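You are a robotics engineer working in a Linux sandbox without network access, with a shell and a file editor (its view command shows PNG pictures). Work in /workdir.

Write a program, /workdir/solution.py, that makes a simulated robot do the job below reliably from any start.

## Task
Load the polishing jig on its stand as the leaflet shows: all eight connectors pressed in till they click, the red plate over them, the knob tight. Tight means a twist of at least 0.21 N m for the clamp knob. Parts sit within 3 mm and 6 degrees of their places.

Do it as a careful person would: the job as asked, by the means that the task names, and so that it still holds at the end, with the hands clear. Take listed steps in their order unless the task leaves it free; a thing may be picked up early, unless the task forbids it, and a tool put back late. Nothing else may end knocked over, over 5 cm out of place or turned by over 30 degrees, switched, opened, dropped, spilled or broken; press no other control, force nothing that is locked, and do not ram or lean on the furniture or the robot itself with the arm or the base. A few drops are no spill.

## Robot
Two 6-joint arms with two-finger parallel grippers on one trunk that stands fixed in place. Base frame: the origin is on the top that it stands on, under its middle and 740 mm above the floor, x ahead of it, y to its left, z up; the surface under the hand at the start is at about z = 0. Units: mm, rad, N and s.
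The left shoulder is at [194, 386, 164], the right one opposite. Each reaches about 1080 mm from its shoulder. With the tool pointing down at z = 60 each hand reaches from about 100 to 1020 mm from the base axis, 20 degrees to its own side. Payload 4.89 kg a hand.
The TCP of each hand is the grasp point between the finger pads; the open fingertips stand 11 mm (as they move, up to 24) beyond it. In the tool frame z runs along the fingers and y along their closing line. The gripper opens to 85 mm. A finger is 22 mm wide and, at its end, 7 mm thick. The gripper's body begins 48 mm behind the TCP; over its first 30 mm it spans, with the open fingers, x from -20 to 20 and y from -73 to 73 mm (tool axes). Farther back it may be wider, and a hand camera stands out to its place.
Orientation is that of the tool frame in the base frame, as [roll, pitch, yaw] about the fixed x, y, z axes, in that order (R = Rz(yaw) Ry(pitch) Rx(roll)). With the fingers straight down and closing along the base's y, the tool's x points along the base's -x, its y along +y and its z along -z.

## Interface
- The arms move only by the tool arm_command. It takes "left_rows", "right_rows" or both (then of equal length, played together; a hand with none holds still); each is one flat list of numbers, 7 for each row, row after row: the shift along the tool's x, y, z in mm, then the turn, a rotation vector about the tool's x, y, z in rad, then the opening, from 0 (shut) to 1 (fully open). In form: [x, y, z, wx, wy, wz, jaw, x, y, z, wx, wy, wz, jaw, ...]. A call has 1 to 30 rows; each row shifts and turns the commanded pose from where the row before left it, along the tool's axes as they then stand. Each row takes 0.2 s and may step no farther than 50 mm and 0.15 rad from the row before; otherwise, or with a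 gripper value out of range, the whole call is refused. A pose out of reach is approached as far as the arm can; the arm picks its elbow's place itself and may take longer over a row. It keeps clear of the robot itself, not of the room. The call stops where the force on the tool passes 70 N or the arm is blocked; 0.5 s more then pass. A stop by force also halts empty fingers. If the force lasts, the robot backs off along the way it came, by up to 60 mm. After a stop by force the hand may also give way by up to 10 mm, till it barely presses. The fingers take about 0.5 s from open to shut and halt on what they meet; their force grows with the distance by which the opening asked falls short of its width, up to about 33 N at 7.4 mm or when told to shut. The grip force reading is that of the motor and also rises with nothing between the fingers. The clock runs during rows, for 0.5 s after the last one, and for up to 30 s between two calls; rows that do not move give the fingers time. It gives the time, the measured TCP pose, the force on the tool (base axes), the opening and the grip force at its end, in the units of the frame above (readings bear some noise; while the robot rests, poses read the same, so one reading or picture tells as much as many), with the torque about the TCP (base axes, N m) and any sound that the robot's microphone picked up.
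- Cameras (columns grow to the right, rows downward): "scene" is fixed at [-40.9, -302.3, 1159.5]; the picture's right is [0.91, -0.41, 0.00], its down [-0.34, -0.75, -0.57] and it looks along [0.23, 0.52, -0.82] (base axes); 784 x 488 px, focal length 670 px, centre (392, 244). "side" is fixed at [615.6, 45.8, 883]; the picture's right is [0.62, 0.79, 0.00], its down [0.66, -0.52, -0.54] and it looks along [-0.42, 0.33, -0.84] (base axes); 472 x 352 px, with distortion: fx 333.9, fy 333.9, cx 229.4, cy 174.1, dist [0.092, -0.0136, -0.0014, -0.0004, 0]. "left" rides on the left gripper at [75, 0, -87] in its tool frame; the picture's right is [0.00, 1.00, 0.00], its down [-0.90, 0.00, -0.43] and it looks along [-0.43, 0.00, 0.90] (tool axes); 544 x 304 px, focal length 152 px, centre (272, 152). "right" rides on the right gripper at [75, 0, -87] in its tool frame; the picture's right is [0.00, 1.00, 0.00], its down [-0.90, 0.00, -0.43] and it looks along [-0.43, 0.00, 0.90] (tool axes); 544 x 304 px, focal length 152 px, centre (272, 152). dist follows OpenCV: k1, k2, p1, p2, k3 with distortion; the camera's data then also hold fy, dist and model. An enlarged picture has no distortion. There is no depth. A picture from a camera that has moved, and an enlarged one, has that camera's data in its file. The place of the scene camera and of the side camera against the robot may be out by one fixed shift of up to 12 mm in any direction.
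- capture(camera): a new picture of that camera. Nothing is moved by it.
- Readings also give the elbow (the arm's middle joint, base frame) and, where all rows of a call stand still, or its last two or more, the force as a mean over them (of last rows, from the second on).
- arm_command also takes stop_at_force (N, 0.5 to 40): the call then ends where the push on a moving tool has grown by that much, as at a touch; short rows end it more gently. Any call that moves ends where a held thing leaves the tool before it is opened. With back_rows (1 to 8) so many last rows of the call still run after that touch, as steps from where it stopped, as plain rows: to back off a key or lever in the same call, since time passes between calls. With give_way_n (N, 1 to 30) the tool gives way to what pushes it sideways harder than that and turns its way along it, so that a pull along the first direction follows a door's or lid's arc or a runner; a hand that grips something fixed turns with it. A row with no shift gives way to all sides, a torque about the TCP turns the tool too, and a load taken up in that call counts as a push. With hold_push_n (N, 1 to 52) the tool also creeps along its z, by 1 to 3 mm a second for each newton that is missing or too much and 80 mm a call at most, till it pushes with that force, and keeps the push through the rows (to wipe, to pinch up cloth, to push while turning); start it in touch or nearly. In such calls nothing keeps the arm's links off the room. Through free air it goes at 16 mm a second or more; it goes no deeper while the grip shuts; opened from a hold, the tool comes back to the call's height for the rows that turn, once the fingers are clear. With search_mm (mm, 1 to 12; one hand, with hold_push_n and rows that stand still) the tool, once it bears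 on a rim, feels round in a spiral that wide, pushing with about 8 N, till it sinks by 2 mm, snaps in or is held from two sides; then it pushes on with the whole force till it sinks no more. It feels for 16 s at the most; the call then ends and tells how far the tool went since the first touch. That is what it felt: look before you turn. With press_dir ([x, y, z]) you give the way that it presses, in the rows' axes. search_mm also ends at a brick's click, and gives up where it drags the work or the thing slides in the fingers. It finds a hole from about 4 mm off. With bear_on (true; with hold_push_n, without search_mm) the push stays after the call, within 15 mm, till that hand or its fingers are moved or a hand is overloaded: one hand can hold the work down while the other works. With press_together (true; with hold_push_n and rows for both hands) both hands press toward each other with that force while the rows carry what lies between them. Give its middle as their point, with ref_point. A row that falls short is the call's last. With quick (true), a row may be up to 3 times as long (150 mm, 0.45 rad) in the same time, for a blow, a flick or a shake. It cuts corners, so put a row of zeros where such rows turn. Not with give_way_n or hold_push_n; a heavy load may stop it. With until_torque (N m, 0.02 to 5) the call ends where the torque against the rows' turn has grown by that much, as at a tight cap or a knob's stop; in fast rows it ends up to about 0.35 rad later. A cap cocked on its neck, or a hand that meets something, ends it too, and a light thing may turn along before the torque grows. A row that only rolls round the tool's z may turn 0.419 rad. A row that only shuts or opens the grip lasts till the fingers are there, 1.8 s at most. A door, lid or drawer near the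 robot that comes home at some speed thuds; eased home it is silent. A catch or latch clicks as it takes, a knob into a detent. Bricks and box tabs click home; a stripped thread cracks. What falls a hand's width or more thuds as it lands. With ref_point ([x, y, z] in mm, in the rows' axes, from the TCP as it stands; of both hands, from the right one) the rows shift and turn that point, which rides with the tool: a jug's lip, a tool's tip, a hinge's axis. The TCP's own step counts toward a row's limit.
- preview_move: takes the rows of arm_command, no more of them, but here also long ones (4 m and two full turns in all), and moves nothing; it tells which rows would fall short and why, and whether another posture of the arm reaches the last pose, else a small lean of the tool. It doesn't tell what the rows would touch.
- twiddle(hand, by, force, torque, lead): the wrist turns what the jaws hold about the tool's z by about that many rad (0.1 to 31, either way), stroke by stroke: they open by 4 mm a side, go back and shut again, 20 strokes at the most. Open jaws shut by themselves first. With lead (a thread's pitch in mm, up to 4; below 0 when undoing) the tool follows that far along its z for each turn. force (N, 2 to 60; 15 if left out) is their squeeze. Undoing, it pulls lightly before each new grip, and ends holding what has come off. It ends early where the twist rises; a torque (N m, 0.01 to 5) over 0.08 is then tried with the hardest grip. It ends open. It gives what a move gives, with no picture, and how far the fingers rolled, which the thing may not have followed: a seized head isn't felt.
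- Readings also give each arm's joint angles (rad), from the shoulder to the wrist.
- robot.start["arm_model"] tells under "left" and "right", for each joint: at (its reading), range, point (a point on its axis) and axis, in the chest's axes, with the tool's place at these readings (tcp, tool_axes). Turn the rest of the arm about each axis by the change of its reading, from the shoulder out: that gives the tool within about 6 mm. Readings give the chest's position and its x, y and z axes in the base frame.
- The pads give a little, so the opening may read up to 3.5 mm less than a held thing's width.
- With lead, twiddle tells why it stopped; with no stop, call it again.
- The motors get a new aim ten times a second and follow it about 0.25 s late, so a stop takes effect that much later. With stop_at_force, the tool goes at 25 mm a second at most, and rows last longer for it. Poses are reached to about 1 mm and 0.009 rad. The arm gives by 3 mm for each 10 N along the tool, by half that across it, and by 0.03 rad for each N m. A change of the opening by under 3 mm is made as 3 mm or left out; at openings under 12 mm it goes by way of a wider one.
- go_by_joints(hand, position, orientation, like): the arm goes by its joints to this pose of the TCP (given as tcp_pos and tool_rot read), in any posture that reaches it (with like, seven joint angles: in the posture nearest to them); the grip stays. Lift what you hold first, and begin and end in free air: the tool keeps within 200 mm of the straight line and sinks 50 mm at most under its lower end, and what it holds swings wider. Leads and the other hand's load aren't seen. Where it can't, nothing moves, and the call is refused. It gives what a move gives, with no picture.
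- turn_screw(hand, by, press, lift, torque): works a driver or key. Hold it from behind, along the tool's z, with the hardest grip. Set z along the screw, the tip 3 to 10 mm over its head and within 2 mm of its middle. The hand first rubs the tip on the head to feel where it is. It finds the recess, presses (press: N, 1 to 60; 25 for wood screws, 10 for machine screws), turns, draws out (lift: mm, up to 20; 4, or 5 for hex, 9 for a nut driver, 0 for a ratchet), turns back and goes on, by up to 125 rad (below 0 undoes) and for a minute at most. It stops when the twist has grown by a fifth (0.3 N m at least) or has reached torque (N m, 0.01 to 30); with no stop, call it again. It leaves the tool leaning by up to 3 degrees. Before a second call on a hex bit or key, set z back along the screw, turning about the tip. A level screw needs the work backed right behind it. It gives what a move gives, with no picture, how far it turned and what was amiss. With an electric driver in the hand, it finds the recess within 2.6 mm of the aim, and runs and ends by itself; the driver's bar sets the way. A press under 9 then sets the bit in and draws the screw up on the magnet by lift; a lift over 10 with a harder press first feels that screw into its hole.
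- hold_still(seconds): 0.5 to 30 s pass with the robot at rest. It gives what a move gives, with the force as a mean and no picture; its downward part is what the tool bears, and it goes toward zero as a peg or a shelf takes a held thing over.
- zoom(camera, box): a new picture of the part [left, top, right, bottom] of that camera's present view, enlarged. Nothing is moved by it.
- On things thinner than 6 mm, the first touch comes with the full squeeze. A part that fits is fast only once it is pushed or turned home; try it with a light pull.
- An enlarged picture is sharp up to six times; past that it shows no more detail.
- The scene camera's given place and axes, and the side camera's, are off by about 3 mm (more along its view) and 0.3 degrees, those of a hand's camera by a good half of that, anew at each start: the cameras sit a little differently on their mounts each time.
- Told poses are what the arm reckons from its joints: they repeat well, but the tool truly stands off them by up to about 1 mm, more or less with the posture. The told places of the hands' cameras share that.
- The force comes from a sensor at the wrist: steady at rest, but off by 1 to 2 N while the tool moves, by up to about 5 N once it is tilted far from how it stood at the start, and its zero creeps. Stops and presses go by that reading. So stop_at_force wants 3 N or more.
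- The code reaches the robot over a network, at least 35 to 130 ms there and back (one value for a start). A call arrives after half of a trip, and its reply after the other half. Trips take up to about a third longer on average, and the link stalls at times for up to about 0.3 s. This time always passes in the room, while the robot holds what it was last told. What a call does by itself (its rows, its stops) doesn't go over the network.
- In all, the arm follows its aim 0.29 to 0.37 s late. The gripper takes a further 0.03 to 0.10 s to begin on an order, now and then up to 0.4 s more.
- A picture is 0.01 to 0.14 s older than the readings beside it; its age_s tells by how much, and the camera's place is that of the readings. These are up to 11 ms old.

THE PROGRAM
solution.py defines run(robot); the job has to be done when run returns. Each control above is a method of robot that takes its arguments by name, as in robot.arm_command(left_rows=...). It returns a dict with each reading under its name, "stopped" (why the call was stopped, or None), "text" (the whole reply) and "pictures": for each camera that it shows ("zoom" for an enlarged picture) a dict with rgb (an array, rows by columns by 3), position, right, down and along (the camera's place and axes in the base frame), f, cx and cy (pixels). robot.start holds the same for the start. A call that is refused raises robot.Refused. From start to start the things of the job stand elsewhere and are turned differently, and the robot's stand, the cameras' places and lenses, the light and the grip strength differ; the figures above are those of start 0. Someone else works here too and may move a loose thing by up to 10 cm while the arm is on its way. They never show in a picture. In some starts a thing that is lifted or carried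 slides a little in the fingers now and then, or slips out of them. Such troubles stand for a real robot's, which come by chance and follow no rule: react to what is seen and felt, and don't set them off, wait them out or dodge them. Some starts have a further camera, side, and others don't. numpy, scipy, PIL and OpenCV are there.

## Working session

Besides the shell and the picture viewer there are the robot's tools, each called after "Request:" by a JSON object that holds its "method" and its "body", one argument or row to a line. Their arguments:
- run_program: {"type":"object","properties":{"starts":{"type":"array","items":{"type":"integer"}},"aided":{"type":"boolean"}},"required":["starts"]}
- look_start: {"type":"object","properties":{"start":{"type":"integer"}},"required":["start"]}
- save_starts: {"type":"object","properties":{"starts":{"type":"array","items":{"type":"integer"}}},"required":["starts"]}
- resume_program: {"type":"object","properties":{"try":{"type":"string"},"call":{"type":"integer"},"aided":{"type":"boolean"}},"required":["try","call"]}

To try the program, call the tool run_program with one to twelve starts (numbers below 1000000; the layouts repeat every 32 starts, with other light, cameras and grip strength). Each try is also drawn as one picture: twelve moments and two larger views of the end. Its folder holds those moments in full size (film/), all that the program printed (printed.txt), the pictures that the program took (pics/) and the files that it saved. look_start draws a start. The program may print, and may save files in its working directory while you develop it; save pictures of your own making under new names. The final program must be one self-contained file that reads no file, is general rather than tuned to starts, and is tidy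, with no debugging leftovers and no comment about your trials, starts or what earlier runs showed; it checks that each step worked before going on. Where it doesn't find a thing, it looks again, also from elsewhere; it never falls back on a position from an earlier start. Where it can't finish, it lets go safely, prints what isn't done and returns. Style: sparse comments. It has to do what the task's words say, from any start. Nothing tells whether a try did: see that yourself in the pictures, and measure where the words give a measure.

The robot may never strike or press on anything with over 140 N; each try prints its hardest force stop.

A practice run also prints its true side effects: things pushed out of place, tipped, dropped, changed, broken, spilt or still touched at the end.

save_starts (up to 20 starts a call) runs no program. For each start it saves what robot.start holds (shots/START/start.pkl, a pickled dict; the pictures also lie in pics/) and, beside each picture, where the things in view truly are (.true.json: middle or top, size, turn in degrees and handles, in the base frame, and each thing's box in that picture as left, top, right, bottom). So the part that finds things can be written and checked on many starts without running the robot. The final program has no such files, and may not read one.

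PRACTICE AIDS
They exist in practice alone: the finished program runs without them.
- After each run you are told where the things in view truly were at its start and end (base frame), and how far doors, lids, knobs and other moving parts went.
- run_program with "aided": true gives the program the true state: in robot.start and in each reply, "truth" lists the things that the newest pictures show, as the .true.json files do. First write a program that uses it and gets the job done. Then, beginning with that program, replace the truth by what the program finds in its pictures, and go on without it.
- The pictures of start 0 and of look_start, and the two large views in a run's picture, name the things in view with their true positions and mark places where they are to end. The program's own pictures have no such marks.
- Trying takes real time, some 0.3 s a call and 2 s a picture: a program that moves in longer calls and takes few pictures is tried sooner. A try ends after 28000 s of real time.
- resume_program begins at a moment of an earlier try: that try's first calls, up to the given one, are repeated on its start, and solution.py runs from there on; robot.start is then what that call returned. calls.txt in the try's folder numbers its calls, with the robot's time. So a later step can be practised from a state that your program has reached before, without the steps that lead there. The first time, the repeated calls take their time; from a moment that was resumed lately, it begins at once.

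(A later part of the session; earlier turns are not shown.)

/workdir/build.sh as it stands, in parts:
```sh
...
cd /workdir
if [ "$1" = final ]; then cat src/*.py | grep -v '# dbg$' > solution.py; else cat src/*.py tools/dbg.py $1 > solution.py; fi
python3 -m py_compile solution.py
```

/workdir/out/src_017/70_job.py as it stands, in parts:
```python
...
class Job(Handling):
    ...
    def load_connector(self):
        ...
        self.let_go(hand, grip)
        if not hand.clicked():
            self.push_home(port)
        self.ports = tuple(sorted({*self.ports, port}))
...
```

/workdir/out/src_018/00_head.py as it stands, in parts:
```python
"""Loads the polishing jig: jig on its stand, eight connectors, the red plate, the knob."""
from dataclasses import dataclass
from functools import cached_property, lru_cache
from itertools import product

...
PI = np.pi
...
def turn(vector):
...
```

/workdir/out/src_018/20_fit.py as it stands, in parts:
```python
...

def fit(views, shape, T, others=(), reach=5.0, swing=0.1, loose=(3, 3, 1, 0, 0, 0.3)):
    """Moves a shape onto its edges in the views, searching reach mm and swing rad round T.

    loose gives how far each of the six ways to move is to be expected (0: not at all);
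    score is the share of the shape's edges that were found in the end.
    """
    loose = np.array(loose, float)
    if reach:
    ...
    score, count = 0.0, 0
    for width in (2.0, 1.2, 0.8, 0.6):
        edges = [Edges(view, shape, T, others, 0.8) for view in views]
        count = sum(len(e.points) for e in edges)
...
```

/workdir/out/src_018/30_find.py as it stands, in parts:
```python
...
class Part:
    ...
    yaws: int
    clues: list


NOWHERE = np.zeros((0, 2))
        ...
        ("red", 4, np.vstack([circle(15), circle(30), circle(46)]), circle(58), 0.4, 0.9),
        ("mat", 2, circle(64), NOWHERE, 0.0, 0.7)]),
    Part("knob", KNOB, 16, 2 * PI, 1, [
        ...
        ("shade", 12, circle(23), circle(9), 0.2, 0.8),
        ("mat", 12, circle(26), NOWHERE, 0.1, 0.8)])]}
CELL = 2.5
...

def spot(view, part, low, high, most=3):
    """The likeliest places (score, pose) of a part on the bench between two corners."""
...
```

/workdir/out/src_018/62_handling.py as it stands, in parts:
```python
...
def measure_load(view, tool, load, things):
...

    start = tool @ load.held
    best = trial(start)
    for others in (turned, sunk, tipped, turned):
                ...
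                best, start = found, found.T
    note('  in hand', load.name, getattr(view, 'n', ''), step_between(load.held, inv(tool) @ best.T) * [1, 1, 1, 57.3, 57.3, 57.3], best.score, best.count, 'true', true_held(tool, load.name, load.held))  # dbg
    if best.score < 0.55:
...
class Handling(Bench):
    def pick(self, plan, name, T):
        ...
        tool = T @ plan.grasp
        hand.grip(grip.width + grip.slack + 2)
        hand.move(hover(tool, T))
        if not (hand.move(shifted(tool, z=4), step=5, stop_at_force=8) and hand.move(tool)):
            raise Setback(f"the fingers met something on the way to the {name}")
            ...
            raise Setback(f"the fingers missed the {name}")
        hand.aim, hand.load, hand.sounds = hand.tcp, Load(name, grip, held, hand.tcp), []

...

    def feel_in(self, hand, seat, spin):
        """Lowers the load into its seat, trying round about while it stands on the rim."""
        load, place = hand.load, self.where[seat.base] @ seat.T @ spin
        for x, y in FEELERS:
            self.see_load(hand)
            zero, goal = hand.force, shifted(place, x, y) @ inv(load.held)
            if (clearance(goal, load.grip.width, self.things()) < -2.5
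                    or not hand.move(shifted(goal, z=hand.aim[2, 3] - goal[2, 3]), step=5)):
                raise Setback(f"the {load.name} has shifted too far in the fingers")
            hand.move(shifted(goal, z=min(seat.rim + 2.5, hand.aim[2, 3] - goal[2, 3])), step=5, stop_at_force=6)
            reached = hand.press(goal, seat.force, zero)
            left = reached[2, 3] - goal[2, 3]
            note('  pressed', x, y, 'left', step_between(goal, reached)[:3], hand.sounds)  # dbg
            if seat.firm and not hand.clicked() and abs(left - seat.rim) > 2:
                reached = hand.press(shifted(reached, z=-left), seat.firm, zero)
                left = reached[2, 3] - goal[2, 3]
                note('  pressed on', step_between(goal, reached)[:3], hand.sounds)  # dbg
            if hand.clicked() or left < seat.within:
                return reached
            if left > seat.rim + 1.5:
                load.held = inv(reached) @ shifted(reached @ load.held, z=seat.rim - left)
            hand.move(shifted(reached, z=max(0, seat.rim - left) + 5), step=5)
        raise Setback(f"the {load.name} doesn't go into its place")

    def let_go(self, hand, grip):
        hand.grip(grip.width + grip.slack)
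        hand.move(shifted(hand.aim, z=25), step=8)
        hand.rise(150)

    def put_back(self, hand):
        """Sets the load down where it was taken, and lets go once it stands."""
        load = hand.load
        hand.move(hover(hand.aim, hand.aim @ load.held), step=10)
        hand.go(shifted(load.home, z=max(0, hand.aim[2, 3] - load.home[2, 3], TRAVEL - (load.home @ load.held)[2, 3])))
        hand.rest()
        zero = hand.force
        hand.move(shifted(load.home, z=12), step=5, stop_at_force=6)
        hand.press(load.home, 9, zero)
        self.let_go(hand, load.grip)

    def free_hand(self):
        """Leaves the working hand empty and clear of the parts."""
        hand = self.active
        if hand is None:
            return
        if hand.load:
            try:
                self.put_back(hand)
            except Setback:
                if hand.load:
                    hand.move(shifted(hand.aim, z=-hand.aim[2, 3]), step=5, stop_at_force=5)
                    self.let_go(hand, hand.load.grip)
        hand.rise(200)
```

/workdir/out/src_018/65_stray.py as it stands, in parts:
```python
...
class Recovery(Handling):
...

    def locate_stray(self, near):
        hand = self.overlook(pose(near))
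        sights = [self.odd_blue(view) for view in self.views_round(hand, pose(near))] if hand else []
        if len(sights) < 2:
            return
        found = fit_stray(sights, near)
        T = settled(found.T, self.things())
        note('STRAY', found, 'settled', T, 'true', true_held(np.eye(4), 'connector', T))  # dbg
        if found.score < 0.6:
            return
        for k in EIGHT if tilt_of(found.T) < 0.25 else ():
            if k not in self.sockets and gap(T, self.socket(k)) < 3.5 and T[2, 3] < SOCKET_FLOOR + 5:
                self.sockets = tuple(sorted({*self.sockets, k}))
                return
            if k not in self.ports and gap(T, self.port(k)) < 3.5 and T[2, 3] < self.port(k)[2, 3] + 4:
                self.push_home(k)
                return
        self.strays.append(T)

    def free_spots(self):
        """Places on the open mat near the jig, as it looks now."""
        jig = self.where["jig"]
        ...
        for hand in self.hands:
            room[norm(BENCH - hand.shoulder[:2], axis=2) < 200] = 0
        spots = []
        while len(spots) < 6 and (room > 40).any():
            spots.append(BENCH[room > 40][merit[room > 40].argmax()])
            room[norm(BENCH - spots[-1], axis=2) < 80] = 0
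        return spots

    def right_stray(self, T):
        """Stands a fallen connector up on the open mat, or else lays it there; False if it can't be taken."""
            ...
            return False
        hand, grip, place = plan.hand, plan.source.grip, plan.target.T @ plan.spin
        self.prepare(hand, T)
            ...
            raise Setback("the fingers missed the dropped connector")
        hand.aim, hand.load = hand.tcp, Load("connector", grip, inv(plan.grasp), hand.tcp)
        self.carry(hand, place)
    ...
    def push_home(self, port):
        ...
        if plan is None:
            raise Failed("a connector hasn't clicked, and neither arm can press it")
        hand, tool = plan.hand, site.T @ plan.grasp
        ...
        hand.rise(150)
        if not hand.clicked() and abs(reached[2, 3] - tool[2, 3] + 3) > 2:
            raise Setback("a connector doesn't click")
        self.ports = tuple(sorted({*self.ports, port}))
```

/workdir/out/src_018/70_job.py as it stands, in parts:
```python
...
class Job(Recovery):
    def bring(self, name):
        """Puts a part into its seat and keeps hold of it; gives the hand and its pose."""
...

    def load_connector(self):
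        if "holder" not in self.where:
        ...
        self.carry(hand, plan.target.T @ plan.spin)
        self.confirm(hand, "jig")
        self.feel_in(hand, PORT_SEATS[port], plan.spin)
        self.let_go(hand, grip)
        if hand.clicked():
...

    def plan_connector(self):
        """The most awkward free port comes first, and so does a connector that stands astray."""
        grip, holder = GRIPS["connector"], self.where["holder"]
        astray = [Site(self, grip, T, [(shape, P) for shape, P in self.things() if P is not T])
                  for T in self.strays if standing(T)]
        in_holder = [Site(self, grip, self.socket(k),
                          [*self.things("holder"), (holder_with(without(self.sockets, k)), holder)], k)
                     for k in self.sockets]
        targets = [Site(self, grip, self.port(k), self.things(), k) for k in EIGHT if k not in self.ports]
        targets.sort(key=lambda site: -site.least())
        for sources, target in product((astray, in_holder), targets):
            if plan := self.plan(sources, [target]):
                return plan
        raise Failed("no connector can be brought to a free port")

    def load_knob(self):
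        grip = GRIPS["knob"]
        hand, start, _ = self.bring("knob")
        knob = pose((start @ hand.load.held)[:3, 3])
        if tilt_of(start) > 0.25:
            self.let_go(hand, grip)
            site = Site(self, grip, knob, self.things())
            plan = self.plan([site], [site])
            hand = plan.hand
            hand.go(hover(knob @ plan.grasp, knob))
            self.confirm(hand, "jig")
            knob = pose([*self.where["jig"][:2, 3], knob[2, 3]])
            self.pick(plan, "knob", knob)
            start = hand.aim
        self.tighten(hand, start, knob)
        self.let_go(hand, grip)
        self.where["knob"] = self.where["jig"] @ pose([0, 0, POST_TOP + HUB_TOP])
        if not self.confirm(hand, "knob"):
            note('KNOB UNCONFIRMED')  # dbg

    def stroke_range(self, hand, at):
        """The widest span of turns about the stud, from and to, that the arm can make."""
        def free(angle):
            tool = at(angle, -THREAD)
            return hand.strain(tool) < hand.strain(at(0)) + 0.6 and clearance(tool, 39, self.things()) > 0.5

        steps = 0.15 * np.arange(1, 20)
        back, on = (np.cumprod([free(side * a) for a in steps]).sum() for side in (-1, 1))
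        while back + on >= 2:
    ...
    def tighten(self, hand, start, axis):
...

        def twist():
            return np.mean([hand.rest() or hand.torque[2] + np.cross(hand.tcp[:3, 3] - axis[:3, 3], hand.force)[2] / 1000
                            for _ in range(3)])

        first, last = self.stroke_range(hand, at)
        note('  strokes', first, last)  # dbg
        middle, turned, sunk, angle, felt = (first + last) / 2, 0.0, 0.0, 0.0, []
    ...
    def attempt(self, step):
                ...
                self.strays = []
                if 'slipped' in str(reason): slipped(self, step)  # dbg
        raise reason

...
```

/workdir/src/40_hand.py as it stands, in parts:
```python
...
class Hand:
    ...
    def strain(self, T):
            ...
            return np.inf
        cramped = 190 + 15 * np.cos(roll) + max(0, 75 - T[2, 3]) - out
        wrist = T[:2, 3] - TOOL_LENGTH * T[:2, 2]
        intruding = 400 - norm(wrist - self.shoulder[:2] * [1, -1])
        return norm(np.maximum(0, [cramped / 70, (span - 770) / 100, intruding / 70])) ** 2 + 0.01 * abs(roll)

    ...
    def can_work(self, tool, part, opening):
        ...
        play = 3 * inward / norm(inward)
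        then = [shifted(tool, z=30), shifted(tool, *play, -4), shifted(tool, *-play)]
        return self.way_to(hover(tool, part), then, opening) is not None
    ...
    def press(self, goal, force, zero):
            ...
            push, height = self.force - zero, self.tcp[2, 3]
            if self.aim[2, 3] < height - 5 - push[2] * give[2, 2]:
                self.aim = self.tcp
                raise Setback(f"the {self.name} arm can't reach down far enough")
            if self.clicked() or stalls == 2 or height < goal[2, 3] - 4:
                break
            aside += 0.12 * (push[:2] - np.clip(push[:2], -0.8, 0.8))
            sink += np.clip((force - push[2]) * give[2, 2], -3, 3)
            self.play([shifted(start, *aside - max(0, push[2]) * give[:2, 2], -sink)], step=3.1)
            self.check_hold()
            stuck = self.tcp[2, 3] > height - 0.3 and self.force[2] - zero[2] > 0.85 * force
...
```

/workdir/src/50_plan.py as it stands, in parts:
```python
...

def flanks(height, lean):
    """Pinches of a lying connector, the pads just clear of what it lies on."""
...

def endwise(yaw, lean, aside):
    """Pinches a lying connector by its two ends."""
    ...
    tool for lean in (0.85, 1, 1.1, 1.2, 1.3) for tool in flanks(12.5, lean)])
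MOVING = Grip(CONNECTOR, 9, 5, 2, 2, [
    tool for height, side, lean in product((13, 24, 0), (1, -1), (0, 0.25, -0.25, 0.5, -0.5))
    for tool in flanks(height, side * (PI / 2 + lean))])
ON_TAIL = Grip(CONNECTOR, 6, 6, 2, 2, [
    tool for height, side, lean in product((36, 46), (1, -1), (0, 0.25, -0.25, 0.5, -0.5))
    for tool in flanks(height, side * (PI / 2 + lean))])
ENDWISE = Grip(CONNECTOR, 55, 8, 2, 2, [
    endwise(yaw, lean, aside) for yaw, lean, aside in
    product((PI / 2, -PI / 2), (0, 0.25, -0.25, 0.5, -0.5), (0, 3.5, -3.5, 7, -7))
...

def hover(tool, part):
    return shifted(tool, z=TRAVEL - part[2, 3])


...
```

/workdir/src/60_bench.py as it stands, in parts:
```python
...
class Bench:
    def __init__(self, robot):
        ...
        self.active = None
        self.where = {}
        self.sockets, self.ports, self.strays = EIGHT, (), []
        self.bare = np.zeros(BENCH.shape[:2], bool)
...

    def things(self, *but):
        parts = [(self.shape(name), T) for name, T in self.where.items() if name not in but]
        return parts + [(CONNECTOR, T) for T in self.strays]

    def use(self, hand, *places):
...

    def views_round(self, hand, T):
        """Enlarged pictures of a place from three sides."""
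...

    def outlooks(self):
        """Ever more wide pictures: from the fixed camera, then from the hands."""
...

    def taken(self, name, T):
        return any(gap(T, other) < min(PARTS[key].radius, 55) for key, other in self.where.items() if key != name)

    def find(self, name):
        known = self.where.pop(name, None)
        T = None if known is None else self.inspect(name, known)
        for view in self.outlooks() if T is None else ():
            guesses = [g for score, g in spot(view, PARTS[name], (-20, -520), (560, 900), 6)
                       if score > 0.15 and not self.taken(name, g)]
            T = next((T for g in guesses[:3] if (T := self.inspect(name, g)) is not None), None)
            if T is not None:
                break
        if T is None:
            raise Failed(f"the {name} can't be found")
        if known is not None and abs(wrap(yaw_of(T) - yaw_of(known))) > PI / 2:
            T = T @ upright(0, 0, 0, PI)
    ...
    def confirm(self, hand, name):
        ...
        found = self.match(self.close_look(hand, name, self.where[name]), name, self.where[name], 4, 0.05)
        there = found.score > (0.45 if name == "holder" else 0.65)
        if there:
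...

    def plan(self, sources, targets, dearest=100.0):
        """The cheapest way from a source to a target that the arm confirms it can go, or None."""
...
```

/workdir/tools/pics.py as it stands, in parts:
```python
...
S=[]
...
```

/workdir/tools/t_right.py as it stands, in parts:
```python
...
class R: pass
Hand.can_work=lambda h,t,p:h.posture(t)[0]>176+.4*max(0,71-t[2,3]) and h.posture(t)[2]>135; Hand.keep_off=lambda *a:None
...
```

```bash
cd /workdir && python3 - <<'EOF'
def sub(f, a, b, n=1):
    s = open(f).read(); assert s.count(a) >= 1, (f, a); open(f, 'w').write(s.replace(a, b, n))
def between(f, a, b, new):
    s = open(f).read(); i = s.index(a); j = s.index(b, i) if b else len(s); open(f, 'w').write(s[:i] + new + s[j:])
H='src/40_hand.py'
sub(H, '''            if self.aim[2, 3] < height - 5 - push[2] * give[2, 2]:
                self.aim = self.tcp
                raise Setback(f"the {self.name} arm can't reach down far enough")
            if self.clicked() or stalls == 2 or height < goal[2, 3] - 4:
                break
''', '''            if self.clicked() or stalls == 2 or height < goal[2, 3] - 4:
                break
            if self.aim[2, 3] < height - 8 - push[2] * give[2, 2]:
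                self.aim = self.tcp
                raise Setback(f"the {self.name} arm can't reach down far enough")
''')
sub(H, '''        cramped = 190 + 15 * np.cos(roll) + max(0, 75 - T[2, 3]) - out
''', '''        low = max(0, 75 - T[2, 3])
        cramped, folded = 190 + 15 * np.cos(roll) + low - out, 178 + 0.4 * low - out
''')
sub(H, '''        return norm(np.maximum(0, [cramped / 70, (span - 770) / 100, intruding / 70])) ** 2 + 0.01 * abs(roll)''',
'''        limits = [cramped / 70, folded / 12, (span - 770) / 100, intruding / 70]
        return norm(np.maximum(0, limits)) ** 2 + 0.01 * abs(roll)''')
P='src/50_plan.py'
between(P, 'MOVING = Grip', 'ENDWISE = Grip', '''MOVING = Grip(CONNECTOR, 9, 5, 2, 2, [
    tool for height, side, lean in product((13, 24, 0), (1, -1), (0, 0.25, -0.25, 0.5, -0.5))
    for tool in flanks(height, side * (PI / 2 + lean))])
ASKEW = Grip(CONNECTOR, 9, 5, 2, 2, [
    tool for height, side, lean, roll in
    product((13, 24, 0, 36, 46), (1, -1), (0, 0.3, -0.3, 0.6, -0.6, 0.9), (0, 0.3, -0.3))
    for tool in flanks(height, side * (PI / 2 + lean), roll)])
''')
between(P, 'def flanks', 'def endwise', '''def flanks(height, lean, roll=0.0):
    """Pinches of a lying connector, the pads just clear of what it lies on."""
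    past_axis = 3.2 - 11 * abs(np.cos(lean)) - 8 * abs(roll)
    tool = shifted(upright(0, 0, 0, roll) @ pinch(9, height, 0, lean), x=np.sign(lean) * past_axis)
    return [shifted(tool, y=y) for y in (0, 2, -2)]


''')
B='src/60_bench.py'
sub(B, "dearest=100.0", "dearest=12.0")
sub(B, '''    def things(self, *but):
        parts = [(self.shape(name), T) for name, T in self.where.items() if name not in but]
        return parts + [(CONNECTOR, T) for T in self.strays]
''', '''    def things(self, but=None, stray=None):
        parts = [(self.shape(name), T) for name, T in self.where.items() if name != but]
        return parts + [(CONNECTOR, T) for T in self.strays if T is not stray]
''')
between(B, '    def views_round', '    def outlooks', '''    def views_round(self, place, radius):
        """Enlarged pictures of a place, each from as different a side as the hands can reach."""
        options, sides = [], []
        for hand, beyond, aside, yaw in product(self.hands, (150, 75, 0, -75), (0, 130, -130, 220, -220), (0, 1.2, -1.2)):
            reach = norm(place[:2] - hand.shoulder[:2])
            tool = hand.lookout(reach + beyond, hand.bearing(place) + aside / max(reach, 220), yaw)
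            ray = (tool @ CAMERA_MOUNT)[:3, 3] - place
            across, down, along = apply(inv(tool @ CAMERA_MOUNT), place)
            if hand.strain(tool) < 0.5 and ray[2] > 0.8 * norm(ray) and abs(across) < along and -0.8 < down / along < 0.05:
                options.append((hand, tool, ray / norm(ray), abs(yaw) / 30 + 0.2 * (hand is not self.active) - ray[2] / norm(ray) / 4))
        for _ in range(min(12, len(options))):
            merit = [min([0.55, *(norm(side - ray) for side in sides)]) - cost for _, _, ray, cost in options]
            hand, tool, ray, _ = options.pop(np.argmax(merit))
            self.use(hand, tool)
            if hand.way_to(tool):
                hand.go(tool)
                sides.append(ray)
                if not hand.calibration:
                    hand.calibrate()
                yield hand.look(place + list(product((-radius, radius), (-radius, radius), (-20, 30))))

''')
D='src/62_handling.py'
sub(D, "hand.grip(grip.width + grip.slack + 2)", "hand.grip(grip.opening)")
sub(D, "Load(name, grip, held, hand.tcp), []", "Load(name, grip, held, hand.tcp, T), []")
between(D, "    start = tool @ load.held\n", "    note('  in hand'", '''    def as_taken(T):
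        return [tool @ inv(load.home) @ load.origin]

    start = tool @ load.held
    best = trial(start)
    for others in (as_taken, turned, sunk, tipped, turned):
        if best.score < sure:
            found = max(map(trial, others(start)), key=lambda f: f.score, default=best)
            if found.score > best.score + 0.15 and found.score * found.count > 1.3 * best.score * best.count:
                best, start = found, found.T
''')
between(D, "    def feel_in", "    def let_go", '''    def feel_in(self, hand, seat, spin):
        """Lowers the load into its seat, trying round about while it stands on the rim or jams."""
        load, place = hand.load, self.where[seat.base] @ seat.T @ spin
        must_click = bool(seat.firm)
        for x, y in FEELERS:
            self.see_load(hand)
            zero, goal = hand.force, shifted(place, x, y) @ inv(load.held)
            goal = wedge_test(goal, load)  # dbg
            above = shifted(goal, z=hand.aim[2, 3] - goal[2, 3])
            if not (clearance(goal, load.grip.width, self.things()) > -2.5
                    and hand.can_follow([above, shifted(goal, z=-2)]) and hand.move(above, step=5)):
                raise Setback(f"the {load.name} has shifted too far in the fingers")
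            hand.move(shifted(goal, z=min(seat.rim + 2.5, hand.aim[2, 3] - goal[2, 3])), step=5, stop_at_force=6)
            reached = hand.press(goal, seat.force, zero)
            left = reached[2, 3] - goal[2, 3]
            note('  pressed', x, y, 'left', step_between(goal, reached)[:3], hand.sounds)  # dbg
            if seat.firm and not hand.clicked() and abs(left - seat.rim) > 2:
                reached = hand.press(shifted(reached, z=-left), seat.firm, zero)
                left = reached[2, 3] - goal[2, 3]
                note('  pressed on', step_between(goal, reached)[:3], hand.sounds)  # dbg
            if hand.clicked() or (left < seat.within and not must_click):
                return reached
            must_click &= left >= seat.within
            height = np.clip(left, FERRULE, seat.rim) if abs(left - seat.rim) > 1.5 else left
            load.held = inv(reached) @ shifted(reached @ load.held, z=height - left)
            hand.move(shifted(reached, z=seat.rim - height + 5), step=3)
        raise Setback(f"the {load.name} doesn't go into its place")

''')
S='src/65_stray.py'
between(S, "    def locate_stray", "    def free_spots", '''    def locate_stray(self, near):
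        sights = []
        for view in islice(self.views_round(near, 50), 5):
            sight = self.odd_blue(view)
            sights += [sight] * any(norm(sight.blobs() - near, axis=1) < 60)
            if len(sights) == 3:
                break
        if len(sights) < 2:
            return
        found = fit_stray(sights, near)
        T = settled(found.T, self.things())
        note('STRAY', len(sights), found, 'settled', T, 'true', true_held(np.eye(4), 'connector', T))  # dbg
        if found.score < 0.6:
            return
        for k in EIGHT if tilt_of(found.T) < 0.25 else ():
            if k not in self.sockets and gap(T, self.socket(k)) < 3.5 and T[2, 3] < SOCKET_FLOOR + 5:
                self.sockets = tuple(sorted({*self.sockets, k}))
                return
        self.strays.append(T)

''')
sub(S, "axis=2) < 200] = 0", "axis=2) < 240] = 0")
sub(S, "while len(spots) < 6 and", "while len(spots) < 8 and")
sub(S, "axis=2) < 80] = 0", "axis=2) < 70] = 0")
between(S, "    def right_stray", "        hand, grip, place = plan", '''    def plan_righting(self, T):
        """A way to stand a fallen connector up on the open mat, or else to lay it where that can be done."""
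        others, lifted = self.things(stray=T), shifted(T, z=SPARE)
        spots = [upright(*spot, SPARE, k * PI / 4) for k, spot in product(range(8), self.free_spots())]
        uprights = [Site(self, RAISING, P, others) for P in spots[:len(spots) // 2]]
        if plan := self.plan([Site(self, RAISING, lifted, others)], uprights, 2.2):
            return plan
        beds = [Site(self, RAISING, P @ shifted(LYING, z=4.2), others) for P in spots]
        beds.sort(key=lambda bed: min(cheapest(hand, [bed], uprights)[0] for hand in self.hands))
        for grip, dearest in ((MOVING, 1.5), (ENDWISE, 1.5), (ASKEW, 6), (ENDWISE, 6)):
            source = Site(self, grip, lifted, others)
            if plan := self.plan([source], [Site(self, grip, bed.T, others, like=source) for bed in beds[:20]], dearest):
                return plan
        return None

    def right_stray(self, T):
        plan = self.plan_righting(T)
        if plan is None:
            return False
''')
sub(S, "hand.grip(grip.width + grip.slack + 2)", "hand.grip(grip.opening)")
sub(S, '''Load("connector", grip, inv(plan.grasp), hand.tcp)''', '''Load("connector", grip, inv(plan.grasp), hand.tcp, T)''')
sub(S, '''        if not hand.clicked() and abs(reached[2, 3] - tool[2, 3] + 3) > 2:
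''', '''        if not hand.clicked():
''')
sub(S, '''raise Failed("a connector hasn't clicked, and neither''', '''raise Setback("a connector hasn't clicked, and neither''')
J='src/70_job.py'
between(J, "    def plan_connector", "    def load_knob", '''    def plan_connector(self):
        """The most awkward free port comes first, and so does a connector that stands astray."""
        grip, holder = GRIPS["connector"], self.where["holder"]
        in_holder = [Site(self, grip, self.socket(k),
                          [*self.things("holder"), (holder_with(without(self.sockets, k)), holder)], k)
                     for k in self.sockets]
        for T in [*filter(standing, self.strays), None]:
            others = self.things(stray=T)
            sources = in_holder if T is None else [Site(self, grip, T, others)]
            targets = [Site(self, grip, self.port(k), others, k) for k in EIGHT
                       if k not in self.ports and all(P is T or gap(P, self.port(k)) > 12 for P in self.strays)]
            for target in sorted(targets, key=lambda site: -site.least()):
                if plan := self.plan(sources, [target]):
                    return plan
        raise Setback("no connector can be brought to a free port")

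''')
sub('src/00_head.py', "from itertools import product", "from itertools import islice, product")
open('tools/dbg.py','a').write("def wedge_test(goal, load): return goal\n")
EOF
sed -i 's/Hand.can_work=lambda h,t,p:/Hand.can_work=lambda h,t,p,o:h.squeeze(t,o)<3 and /' tools/t_plan.py tools/t_right.py; cd tools; python3 t_plan.py 7 18 25 4 17 28 20 11
```

```text
7 Jl:+0.00/0.04 l2:-0.10/0.22 l3:+0.10/0.21 l1:+0.10/0.20 l4:+0.00/0.13 l0:+0.10/0.13 l7:+0.00/0.14 l6:-0.10/0.25 l5:+0.26*/0.29 Pl:+0.00/0.01 Kl:-0.65/0.82 24
18 Jl:+0.00/0.02 r2:+0.00/0.10 r6:+0.00/0.10 r4:+0.00/0.03 r5:+0.00/0.14 r3:+0.10/0.13 r7:+0.00/0.03 r0:+0.00/0.14 r1:-0.10/0.15 Pr:+0.00/0.00 Kr:-0.40/0.52 15
25 Jl:+0.00/0.02 l2:-0.10/0.22 l3:+0.10/0.21 l1:+0.10/0.20 l4:+0.00/0.14 l0:+0.10/0.13 l7:+0.00/0.09 l6:+0.00/0.15 l5:+0.00/0.14 Pl:+0.00/0.01 Kl:-0.40/0.47 22
4 Jr:+0.00/0.02 r2:+0.10/0.20 r6:-0.10/0.22 r3:-0.10/0.26 r4:-0.10/0.33 r5:+0.26*/0.44 r0:+0.34*/0.46 l1:-0.34*/9.60 r7:-0.26*/0.48 Pr:-0.30/0.38 Kr:+0.00/0.00 20
17 Jr:-0.30/0.39 r2:+0.00/0.15 r6:+0.00/0.10 r3:+0.00/0.04 r4:+0.00/0.13 r5:+0.00/0.13 r0:+0.00/0.03 r1:+0.00/0.14 r7:+0.10/0.13 Pr:-0.50/0.54 Kr:+0.00/0.00 14
28 Jl:-0.10/0.22 l3:+0.20/0.31 l2:+0.30/0.40 l4:-0.20/0.41 l6:-0.26*/0.41 l5:-0.30*/0.39 l1:+0.40/0.54 l0:-0.40/0.58 l7:-0.65/0.90 Pl:+0.00/0.01 Kl:+0.00/0.01 18
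20 Jl:+0.00/0.02 l2:+0.20/0.29 l3:+0.20/0.30 l1:-0.20/0.29 l4:-0.30/0.38 l0:-0.30/0.42 l7:-0.26*/0.42 l6:-0.50/0.65 l5:-0.65/0.85 Pl:+0.00/0.01 Kl:-0.10/0.15 19
11 Jl:+0.00/0.02 l3:-0.10/0.27 l2:+0.20/0.34 l4:-0.10/0.35 l6:+0.20/0.33 l5:-0.30*/0.40 l1:-0.30*/0.45 l0:-0.30/0.49 l7:-0.34*/0.62 Pl:+0.00/0.01 Kl:+0.00/0.00 12
```

```bash
cd /workdir && sed -n '/SETBACK/,$p' runs/018_start2/log.txt | grep -v "^\. " | cut -c1-150 | head -20; cd tools; python3 pics.py 018_start2 8 9 10 11 12 13
```

```text
SETBACK load_jig the jig slipped out of the fingers
STEP load_jig 51.9
  match jig 8 [216.0 596.8 0.5 y25.0 t0.0] sc 0.38 n 346
  match jig 10 [535.5 465.4 -0.3 y-0.5 t0.0] sc 0.16 n 436
  match jig 11 [534.3 318.6 0.3 y-0.5 t0.0] sc 0.18 n 448
  match jig 13 [214.7 602.1 0.5 y26.8 t0.0] sc 0.31 n 421
  match jig 16 [218.3 598.0 0.5 y28.3 t0.0] sc 0.30 n 348
  match jig 18 [215.9 596.7 0.5 y25.0 t0.0] sc 0.39 n 346
  match jig 20 [340.4 269.6 0.0 y18.4 t0.0] sc 0.20 n 365
  match jig 22 [527.6 462.5 -0.0 y89.5 t0.0] sc 0.16 n 433
  match jig 23 [534.4 328.2 -0.4 y-0.5 t0.0] sc 0.17 n 492
  match jig 26 [524.5 -168.9 0.1 y90.0 t0.0] sc 0.22 n 388
  match jig 28 [215.9 596.9 0.5 y25.1 t0.0] sc 0.40 n 345
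  match jig 30 [215.6 602.6 -0.1 y26.9 t0.0] sc 0.29 n 413
  match jig 32 [535.4 462.2 -0.3 y-0.5 t0.0] sc 0.16 n 435
  match jig 33 [534.2 328.9 -0.6 y-0.5 t0.0] sc 0.17 n 490
CAL right 0.92 [0.57 -0.04 -3.73]
  match jig 38 [216.2 597.0 0.3 y25.3 t0.0] sc 0.38 n 344
  match jig 40 [535.4 465.5 -0.3 y-0.5 t0.0] sc 0.15 n 440
  match jig 41 [534.2 326.9 -0.4 y-0.5 t0.0] sc 0.18 n 442
```

View /workdir/out/t.png

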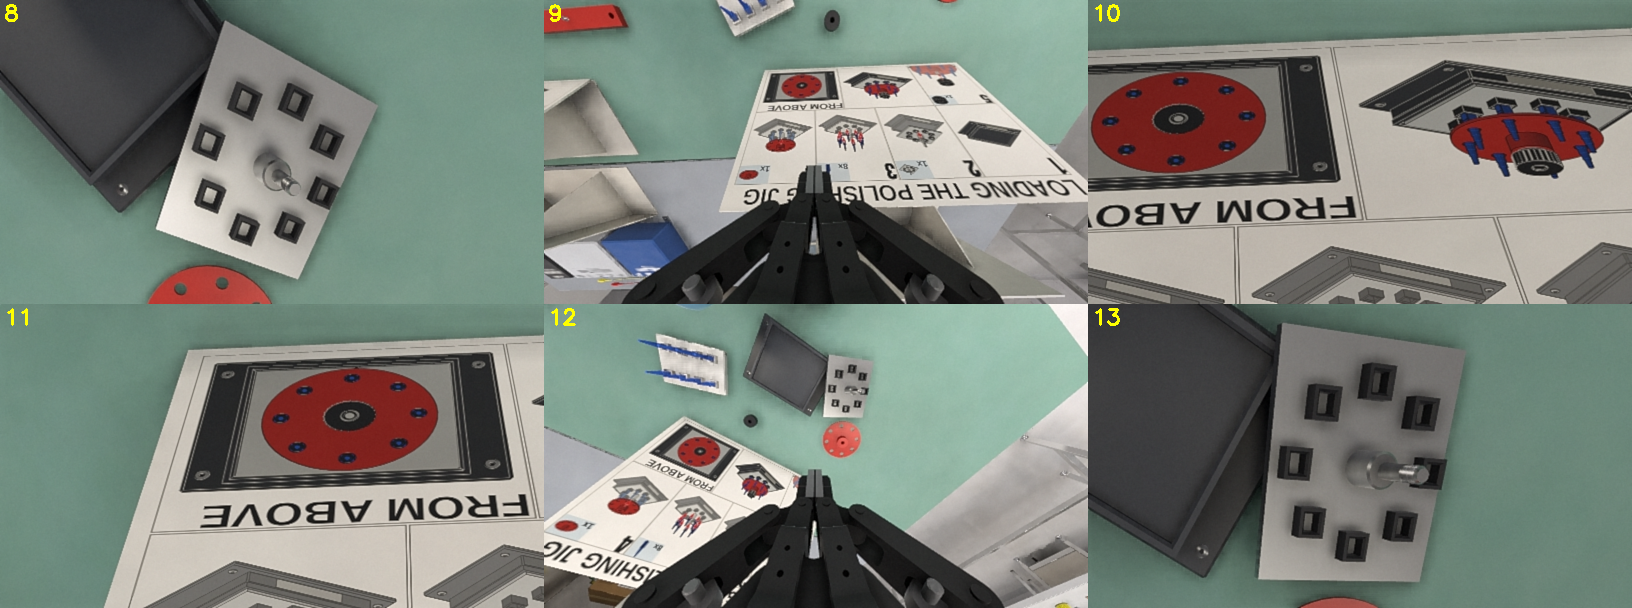

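```bash
cd /workdir && python3 - <<'EOF'
def sub(f, a, b, n=1):
    s = open(f).read(); assert s.count(a) >= 1, (f, a); open(f, 'w').write(s.replace(a, b, n))
def between(f, a, b, new):
    s = open(f).read(); i = s.index(a); j = s.index(b, i) if b else len(s); open(f, 'w').write(s[:i] + new + s[j:])
F='src/20_fit.py'
sub(F, '''def fit(views, shape, T, others=(), reach=5.0, swing=0.1, loose=(3, 3, 1, 0, 0, 0.3)):
    """Moves a shape onto its edges in the views, searching reach mm and swing rad round T.

    loose gives how far each of the six ways to move is to be expected (0: not at all);
    score is the share of the shape's edges that were found in the end.
    """
''', '''# Each round of a fit: how far from the shape's edges it looks in mm, and how far off one may be in pixels.
FINE = ((0.8, 2.0), (0.8, 1.2), (0.8, 0.8), (0.8, 0.6))
ROUGH = ((12, 16), (8, 10), (5, 6), (3, 4), (1.5, 2.5))


def fit(views, shape, T, others, reach, swing, loose, rounds=FINE):
    """Moves a shape onto its edges in the views, searching reach mm and swing rad round T.

    loose gives how far each of the six ways to move is to be expected (0: not at all);
    score is the share of the shape's edges that were found in the end.
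    """
''')
sub(F, '''    for width in (2.0, 1.2, 0.8, 0.6):
        edges = [Edges(view, shape, T, others, 0.8) for view in views]''', '''    for margin, width in rounds:
        edges = [Edges(view, shape, T, others, margin) for view in views]''')
G='src/30_find.py'
between(G, "def spot(view, part", None, '''def likeness(view, part, clues, grid, height=0.0):
    """How well the clues fit a level part at each of its yaws and each place of the grid."""
    scores = np.ones((part.yaws, *grid.shape[:2]), np.float32)
    for name, z, plus, minus, worst, best in clues:
        layer = np.multiply(*flatten(view, view.maps[name], grid, height + z))
        for k, score in enumerate(scores):
            kernel = stencil(plus, minus, k * part.period / part.yaws)
            value = cv2.filter2D(layer, -1, kernel, borderType=cv2.BORDER_CONSTANT)
            score *= ramp(value, worst, best) + 0.1 * ramp(value, best, 2 * best - worst)
    return scores


def spot(view, part, low, high, most=3):
    """The likeliest places (score, pose) of a part on the bench between two corners."""
    grid = plan_grid(np.array(low) - part.radius, np.array(high) + part.radius, CELL)
    scores = likeness(view, part, part.clues, grid)
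    top = scores.max(0) * ((grid >= low) & (grid <= high)).all(2)
    found = []
    while len(found) < most and top.max() > 0.03:
        j, i = np.unravel_index(top.argmax(), top.shape)
        found.append((float(top[j, i]), upright(*grid[j, i], 0, scores[:, j, i].argmax() * part.period / part.yaws)))
        top[norm(grid - grid[j, i], axis=2) < max(40, part.radius)] = 0
    return found


def fit_tumbled(views, part, near, others):
    """The pose of a part that may lie at any height and slant, from views of it from several sides."""
    grid = plan_grid(near[:2] - 60 - part.radius, near[:2] + 60 + part.radius, CELL)
    clues, heights = [clue for clue in part.clues if clue[0] != "mat"], np.arange(0, 100, 7)
    votes = np.array([np.prod([likeness(view, part, clues, grid, z) + 0.05 for view in views], 0) for z in heights])
    level, k, j, i = np.unravel_index(votes.argmax(), votes.shape)
    middle = pose([0, 0, clues[0][1]])
    centre = upright(*grid[j, i], heights[level], k * part.period / part.yaws) @ middle
    starts = [centre @ pose([0, 0, 0], turn([*axis, 0])) @ inv(middle)
              for tilt in part.tilts for axis in circle(tilt, 6 if tilt % PI else 1)]

    def refined(T, rounds):
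        return fit(views, part.shape, T, others, 0, 0, (20, 20, 20, 0.5, 0.5, 0.5), rounds)

    rough = sorted((refined(T, ROUGH) for T in starts), key=lambda f: -f.score)
    spins = (0, -PI / 12, PI / 12) if part.name == "plate" else (0,)
    return max((refined(f.T @ upright(0, 0, 0, spin), ROUGH[2:] + FINE) for f in rough[:3] for spin in spins),
               key=lambda f: f.score)
''')
sub(G, '''    clues: list
''', '''    clues: list
    tilts: tuple = (0, 0.25)
''')
sub(G, '''        ("mat", 2, circle(64), NOWHERE, 0.0, 0.7)]),''', '''        ("mat", 2, circle(64), NOWHERE, 0.0, 0.7)], (0, 0.4, PI)),''')
sub(G, '''        ("mat", 12, circle(26), NOWHERE, 0.1, 0.8)])]}''', '''        ("mat", 12, circle(26), NOWHERE, 0.1, 0.8)], (0, 0.7, PI / 2, PI))]}''')
EOF
cd tools; cat > t_tum0.py <<'EOF'
from lib import *
S=loadall('/workdir/runs/018_start2/shots.pkl'); j=job_at('018_start2',-1)
for n in (8,13,16,18,28,30,38): print(n,S[n]['frame'][:3,3])
for ns in ((8,13,16),(8,13),(13,16),(8,),(13,)):
    t=time.time(); vs=[V(S[n]) for n in ns]
    f=fit_tumbled(vs,PARTS['jig'],np.array([230,580,0]),j.things()); print(ns,apply(f.T,[0,0,34.5]),np.degrees([yaw_of(f.T),tilt_of(f.T)]),f.score,f.count,time.time()-t)
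EOF
python3 t_tum0.py
```

```text
8 [195.09 586.51 389.23]
13 [243.88 531.94 389.66]
16 [200.02 582.38 389.18]
18 [195.21 586.05 389.26]
28 [192.81 586.6  389.49]
30 [242.08 530.85 388.79]
38 [196.44 586.76 390.15]
(8, 13, 16) [213.01 605.46  48.59] [26.82 17.43] 0.9936908517350158 1268 3.701319456100464
(8, 13) [213.01 605.47  48.55] [26.82 17.45] 0.9919261822376009 867 2.513929843902588
(13, 16) [213.02 605.47  48.61] [26.82 17.45] 0.9907514450867052 865 2.406935453414917
(8,) [212.98 605.41  48.63] [26.84 17.36] 1.0 403 1.1822335720062256
(13,) [213.03 605.49  48.53] [26.81 17.46] 0.9870689655172413 464 1.2237815856933594
```

```bash
cd /workdir && for n in jig plate knob holder stand; do echo $n; for d in runs/018_* runs/017_*; do grep -B1 -h "match $n" $d/log.txt | grep -A1 "^\. .* [0-9.]* 1[0-9][0-9]\.[0-9]\] f" | grep "match $n" | awk '{print $(NF-2), $NF}'; done | sort -n | awk '{a[NR]=$0} END{print NR, "|", a[1], "|", a[2], "|", a[3], "|", a[5],"|", a[int(NR/10)], "|", a[int(NR/2)]}'; done
```

```text
jig
99 | 0.77 404 | 0.79 453 | 0.79 458 | 0.81 460 | 0.84 366 | 0.96 304
plate
10 | 0.82 230 | 0.86 155 | 0.93 164 | 0.96 231 | 0.82 230 | 0.96 231
knob
5 | 0.59 147 | 0.74 145 | 0.88 112 | 0.96 114 |  | 0.74 145
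holder
75 | 0.61 423 | 0.70 311 | 0.70 348 | 0.70 536 | 0.71 284 | 0.79 520
stand
17 | 0.93 187 | 0.93 188 | 0.95 157 | 0.95 186 | 0.93 187 | 0.99 144
```

```bash
cd /workdir && python3 - <<'EOF'
def sub(f, a, b, n=1):
    s = open(f).read(); assert s.count(a) >= 1, (f, a); open(f, 'w').write(s.replace(a, b, n))
def between(f, a, b, new):
    s = open(f).read(); i = s.index(a); j = s.index(b, i) if b else len(s); open(f, 'w').write(s[:i] + new + s[j:])
G='src/30_find.py'
sub(G, "def fit_tumbled(views, part, near, others):", "def fit_tumbled(views, part, shape, near, others):")
sub(G, "return fit(views, part.shape, T, others, 0, 0, (20,", "return fit(views, shape, T, others, 0, 0, (20,")
P='src/50_plan.py'
sub(P, '''def hover(tool, part):
    return shifted(tool, z=TRAVEL - part[2, 3])
''', '''def backed(tool, height):
    """The tool raised by a height, square to its closing line."""
    way = [0, 0, 1] - tool[2, 1] * tool[:3, 1]
    return shifted(tool, *height * way / max(0.5, way[2]))


def hover(tool, part):
    return backed(tool, max(TRAVEL - part[2, 3], 35))
''')
H='src/40_hand.py'
sub(H, "then = [shifted(tool, z=30), shifted", "then = [backed(tool, 30), shifted")
B='src/60_bench.py'
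sub(B, '''        self.where = {}
''', '''        self.where, self.handled = {}, set()
''')
sub(B, '''    def taken(self, name, T):
        return any(gap(T, other) < min(PARTS[key].radius, 55) for key, other in self.where.items() if key != name)

    def find(self, name):
        known = self.where.pop(name, None)
        T = None if known is None else self.inspect(name, known)
        for view in self.outlooks() if T is None else ():
            guesses = [g for score, g in spot(view, PARTS[name], (-20, -520), (560, 900), 6)
                       if score > 0.15 and not self.taken(name, g)]
            T = next((T for g in guesses[:3] if (T := self.inspect(name, g)) is not None), None)
            if T is not None:
                break
        if T is None:
            raise Failed(f"the {name} can't be found")
''', '''    def inspect_all_round(self, name, guess):
        """Looks for a part that may have fallen, and so may lie any way up or on other things."""
        part, near = PARTS[name], np.r_[guess[:2, 3], 20]
        views = list(islice(self.views_round(near, part.radius + 50), 3))
        if len(views) < 2:
            return None
        found = fit_tumbled(views, part, self.shape(name), near, self.things())
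        note('TUMBLED', name, [v.n for v in views], near, found, 'true', true_held(np.eye(4), name, found.T))  # dbg
        if found.score < 0.6 or found.count < 60:
            return None
        level = found.T[2, 2] > np.cos(2 / part.radius)
        return upright(*found.T[:3, 3], yaw_of(found.T)) if level else found.T

    def taken(self, name, T):
        return any(gap(T, other) < min(PARTS[key].radius, 55) for key, other in self.where.items() if key != name)

    def guesses(self, name, known):
        """Where a part may be, the likeliest places first."""
        if known is not None:
            yield known
        elif name in self.handled:
            yield self.active.tcp
        for view in self.outlooks():
            yield from [T for score, T in spot(view, PARTS[name], (-20, -520), (560, 900), 6)
                        if score > 0.15 and not self.taken(name, T) and self.room_at(T[:2, 3]) > -PARTS[name].radius - 20][:3]

    def find(self, name):
        known = self.where.pop(name, None)
        inspect = self.inspect_all_round if name in self.handled else self.inspect
        T = next((T for guess in self.guesses(name, known) if (T := inspect(name, guess)) is not None), None)
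        if T is None:
            raise Failed(f"the {name} can't be found")
''')
sub(B, '''(0.45 if name == "holder" else 0.65)''', '''(0.45 if name in ("holder", "knob") else 0.62)''')
D='src/62_handling.py'
sub(D, "hand.move(shifted(tool, z=4), step=5, stop_at_force=8)", "hand.move(backed(tool, 4), step=5, stop_at_force=8)")
between(D, "    def put_back", None, '''    def put_back(self, hand):
        """Sets the load down where it was taken, and lets go once it stands."""
        load = hand.load
        hand.move(hover(hand.aim, hand.aim @ load.held), step=10)
        hand.go(hover(load.home, load.origin))
        hand.rest()
        zero = hand.force
        hand.move(shifted(load.home, z=12), step=5, stop_at_force=6)
        hand.press(load.home, 9, zero)
        self.let_go(hand, load.grip)

    def free_hand(self):
        """Leaves the working hand empty and clear of the parts."""
        hand = self.active
        if hand is None:
            return
        with suppress(Setback):
            if hand.load:
                self.put_back(hand)
        with suppress(Setback):
            if hand.load:
                hand.move(shifted(hand.aim, z=-hand.aim[2, 3]), step=5, stop_at_force=5)
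                self.let_go(hand, hand.load.grip)
        hand.rise(200)
''')
sub('src/00_head.py', "from dataclasses", "from contextlib import suppress\nfrom dataclasses")
J='src/70_job.py'
between(J, "    def bring(self", "    def load_connector(self", '''    def seat_pose(self, name):
        return self.where[SEATS[name].base] @ SEATS[name].T

    def in_place(self, name):
        offset = inv(self.seat_pose(name)) @ self.where[name]
        askew = abs(wrap(yaw_of(offset), 2 * PI / GRIPS[name].symmetry))
        return (norm(offset[:2, 3]) < 3 and -THREAD - 3 < offset[2, 3] < SEATS[name].within
                and offset[2, 2] > np.cos(0.07) and askew < 0.1)

    def bring(self, name):
        """Puts a part into its seat and keeps hold of it; gives the hand."""
        grip, seat, others = GRIPS[name], SEATS[name], self.things(name)
        source, target = (Site(self, grip, T, others) for T in (self.where[name], self.seat_pose(name)))
        plan = self.plan([source], [target])
        if plan is None:
            raise Setback(f"neither arm can bring the {name} to its place")
        hand = plan.hand
        self.prepare(hand, target.T)
        hand.go(hover(target.T @ plan.spin @ plan.grasp, target.T))
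        self.confirm(hand, seat.base)
        hand.go(hover(source.T @ plan.grasp, source.T))
        if not self.confirm(hand, name):
            raise Setback(f"the {name} has moved")
        self.pick(plan, name, self.where[name])
        self.handled.add(name)
        del self.where[name]
        self.carry(hand, self.seat_pose(name) @ plan.spin)
        self.feel_in(hand, seat, plan.spin)
        self.where[name] = self.seat_pose(name) @ plan.spin
        return hand

    def set_down(self, name):
        self.find(name)
        if not self.in_place(name):
            hand = self.bring(name)
            self.let_go(hand, GRIPS[name])
            if not (self.confirm(hand, name) and self.in_place(name)):
                raise Setback(f"the {name} isn't in its place")

    def load_jig(self):
        if "stand" not in self.where:
            self.find("stand")
        self.set_down("jig")

    def load_plate(self):
        self.set_down("plate")

''')
sub(J, '''        self.confirm(hand, "jig")
        self.feel_in(hand, PORT_SEATS[port], plan.spin)
''', '''        if not self.confirm(hand, "jig"):
            self.free_hand()
            self.load_jig()
            raise Setback("the jig has moved")
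        self.feel_in(hand, PORT_SEATS[port], plan.spin)
''')
between(J, "    def load_knob", "    def stroke_range", '''    def load_knob(self):
        grip = GRIPS["knob"]
        self.find("knob")
        hand = None if self.in_place("knob") else self.bring("knob")
        if hand is None or tilt_of(hand.aim) > 0.25:
            hand = self.take_knob_upright(hand)
        self.tighten(hand, hand.aim, pose((hand.aim @ hand.load.held)[:3, 3]))
        self.let_go(hand, grip)
        self.where["knob"] = self.where["jig"] @ pose([0, 0, POST_TOP + HUB_TOP])
        if not self.confirm(hand, "knob"):
            raise Setback("the knob isn't in its place")

    def take_knob_upright(self, hand):
        """Grips the knob on its stud anew, with the hand as straight as it can be."""
        grip, knob = GRIPS["knob"], self.where["knob"]
        if hand:
            self.let_go(hand, grip)
        site = Site(self, grip, knob, self.things("knob"))
        plan = self.plan([site], [site])
        if plan is None:
            raise Setback("neither arm can turn the knob")
        self.prepare(plan.hand, knob)
        plan.hand.go(hover(knob @ plan.grasp, knob))
        self.confirm(plan.hand, "jig")
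        self.pick(plan, "knob", pose([*self.where["jig"][:2, 3], knob[2, 3]], knob[:3, :3]))
        return plan.hand

''')
sub(J, "clearance(tool, 39, self.things()) > 0.5", 'clearance(tool, 39, self.things("knob")) > 0.5')
sub(J, '''        def twist():
            return np.mean([hand.rest() or hand.torque[2] + np.cross(hand.tcp[:3, 3] - axis[:3, 3], hand.force)[2] / 1000
                            for _ in range(3)])
''', '''        def reading():
            hand.rest()
            return hand.torque[2] + np.cross(hand.tcp[:3, 3] - axis[:3, 3], hand.force)[2] / 1000

        def twist():
            return np.mean([reading() for _ in range(3)])
''')
sub(J, '''        first, last = self.stroke_range(hand, at)
''', '''        hand.load = None
        first, last = self.stroke_range(hand, at)
''')
sub(J, '''                if 'slipped' in str(reason): slipped(self, step)  # dbg
''', '')
EOF
cat > exp6.py <<'EOF'


# start: {part: [(share, moving), ...]} for its successive carries; None = leave alone
DROPS = {
    7: dict(), 25: dict(knob=[(0.5, 1)]), 18: dict(plate=[(0.7, 1), (0.95, 0)]),
    0: dict(jig=[(0.6, 1), (0.8, 0)], plate=[(0.5, 1)], knob=[(0.9, 1), (0.7, 0)]),
    1: dict(jig=[(0.75, 1), (0.5, 0)], connector={2: (0.5, 1)}, knob=[(1.0, 0), (0.8, 1)]),
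    5: dict(jig=[(0.9, 0)], connector={0: (0.6, 1)}, plate=[(0.85, 1), (0.6, 0)]),
    8: dict(jig=[(0.55, 0), (1.0, 0)], plate=[(1.0, 0)], knob=[(0.6, 1), (0.4, 0)]),
    10: dict(jig=[(0.4, 1), (0.7, 1)], plate=[(0.75, 0), (0.5, 1)], knob=[(0.8, 0)]),
    13: dict(connector={1: (0.8, 1), 7: (1.0, 0)}, knob=[(0.7, 1), (0.7, 1), (0.7, 1)]),
    15: dict(plate=[(0.3, 1), (0.3, 0)], knob=[(0.5, 0), (0.85, 0)])}
WEDGES = {7: {0: 0.07, 1: -0.07, 2: 0.1}, 25: {0: -0.1, 1: 0.05, 3: 0.12}, 15: {0: 0.09, 2: -0.09, 4: 0.06, 5: -0.12}}
_count = {}
def sabotage(job, hand, place):
    name = hand.load.name
    if hand.load.grip is not GRIPS[name]: return
    k = _count.get(name, 0); _count[name] = k + 1; _count['wedge'] = name == 'connector' and WEDGES.get(which(job.robot), {}).get(k)
    plan = DROPS.get(which(job.robot), {}).get(name, [])
    todo = plan.get(k) if isinstance(plan, dict) else plan[k] if k < len(plan) else None
    if not todo: return
    share, moving = todo
    wide = hand.load.grip.width + 14
    path = hand.steps(hand.way_to(hover(place @ inv(hand.load.held), place)), 30, SWING)
    path = [hand.dodge(T) for T in path]
    d = np.r_[0, np.cumsum([gap(a, b) for a, b in zip(path, path[1:])])]
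    k = max(1, int(np.searchsorted(d, share * d[-1] - 1e-3)))
    if moving:
        rows = np.array(hand.rows(path[1:k + 3], 40, .15)); rows[max(0, k - 1):, 6] = wide / 85
        for i in range(0, len(rows), 30): hand.read(job.robot.arm_command(**{hand.name + '_rows': rows[i:i + 30].ravel().tolist()}))
        hand.aim = hand.tcp
    else: hand.move(*path[1:k + 1])
    hand.grip(wide)
    raise Setback('let go on purpose')
def wedge_test(goal, load):
    a = _count.get('wedge'); _count['wedge'] = None
    if not a: return goal
    note('WEDGE', a)
    at = goal @ load.held @ pose([0, 0, 6])
    return at @ pose([0, 0, 0], turn([a * .7, a * .7, 0])) @ inv(at) @ goal
EOF
./build.sh "tools/which.py exp6.py" && python3 -m pyflakes solution.py 2>/dev/null | head; cd tools && python3 t_right.py 2>&1 | cut -c1-150 | head -30
```

```text
0 z err 0.8 standing None 3.3s
1 z err -1.1 MOVE left hold 37 cost 0.86 leans 0.30 -0.25 at [201.77  60.41  30.01] post [304.28  -0.85 220.75  -0.06 239.8 ] 10.5s
2 z err -0.8 MOVE left hold 69 cost 0.50 leans 0.49 0.50 at [232.77  32.23  30.32] post [517.39  -0.82 447.86  -0.03 242.69] 10.0s
3 z err -0.9 NONE
4 z err 0.2 ENDS right hold 13 cost 0.76 leans -0.00 0.00 at [143.5  -10.    23.39] post [396.48   1.04 313.31   1.04 265.39] 8.9s
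5 z err -0.5 ENDS right hold 486 cost 0.22 leans -0.11 -0.00 at [140.     8.5   28.05] post [414.9    1.07 332.25  -0.5  270.05] 12.5s
6 z err 0.1 RAISE right hold 22 cost 0.94 leans -0.40 1.20 at [321.73 121.73  23.9 ] post [807.05   0.87 771.79   0.03 111.59] 3.9s
7 z err 0.1 RAISE left hold 16 cost 1.05 leans -0.92 1.00 at [468.4  210.    28.26] post [633.13  -0.12 584.19  -0.07 159.02] 3.4s
8 z err -0.5 standing None 1.6s
9 z err 0.2 ENDS left hold 60 cost 0.59 leans 0.02 -0.00 at [274.88 765.38  29.35] post [457.53   1.26 381.51   2.03 260.54] 8.4s
10 z err -0.5 standing None 1.2s
11 z err -0.8 RAISE right hold 15 cost 1.30 leans -0.73 0.85 at [314.5  172.33  31.2 ] post [805.18   0.92 745.83   0.09 190.92] 4.4s
12 z err 0.2 RAISE left hold 24 cost 1.12 leans -0.39 1.20 at [233.   728.67  23.9 ] post [545.21   1.5  510.52  -0.03 111.59] 4.6s
13 z err -0.5 standing None 1.9s
14 z err -0.9 RAISE right hold 13 cost 1.26 leans -0.73 0.85 at [315.91 170.91  31.2 ] post [804.58   0.91 745.25   0.09 190.92] 3.6s
16 z err 0.3 standing None 1.7s
```

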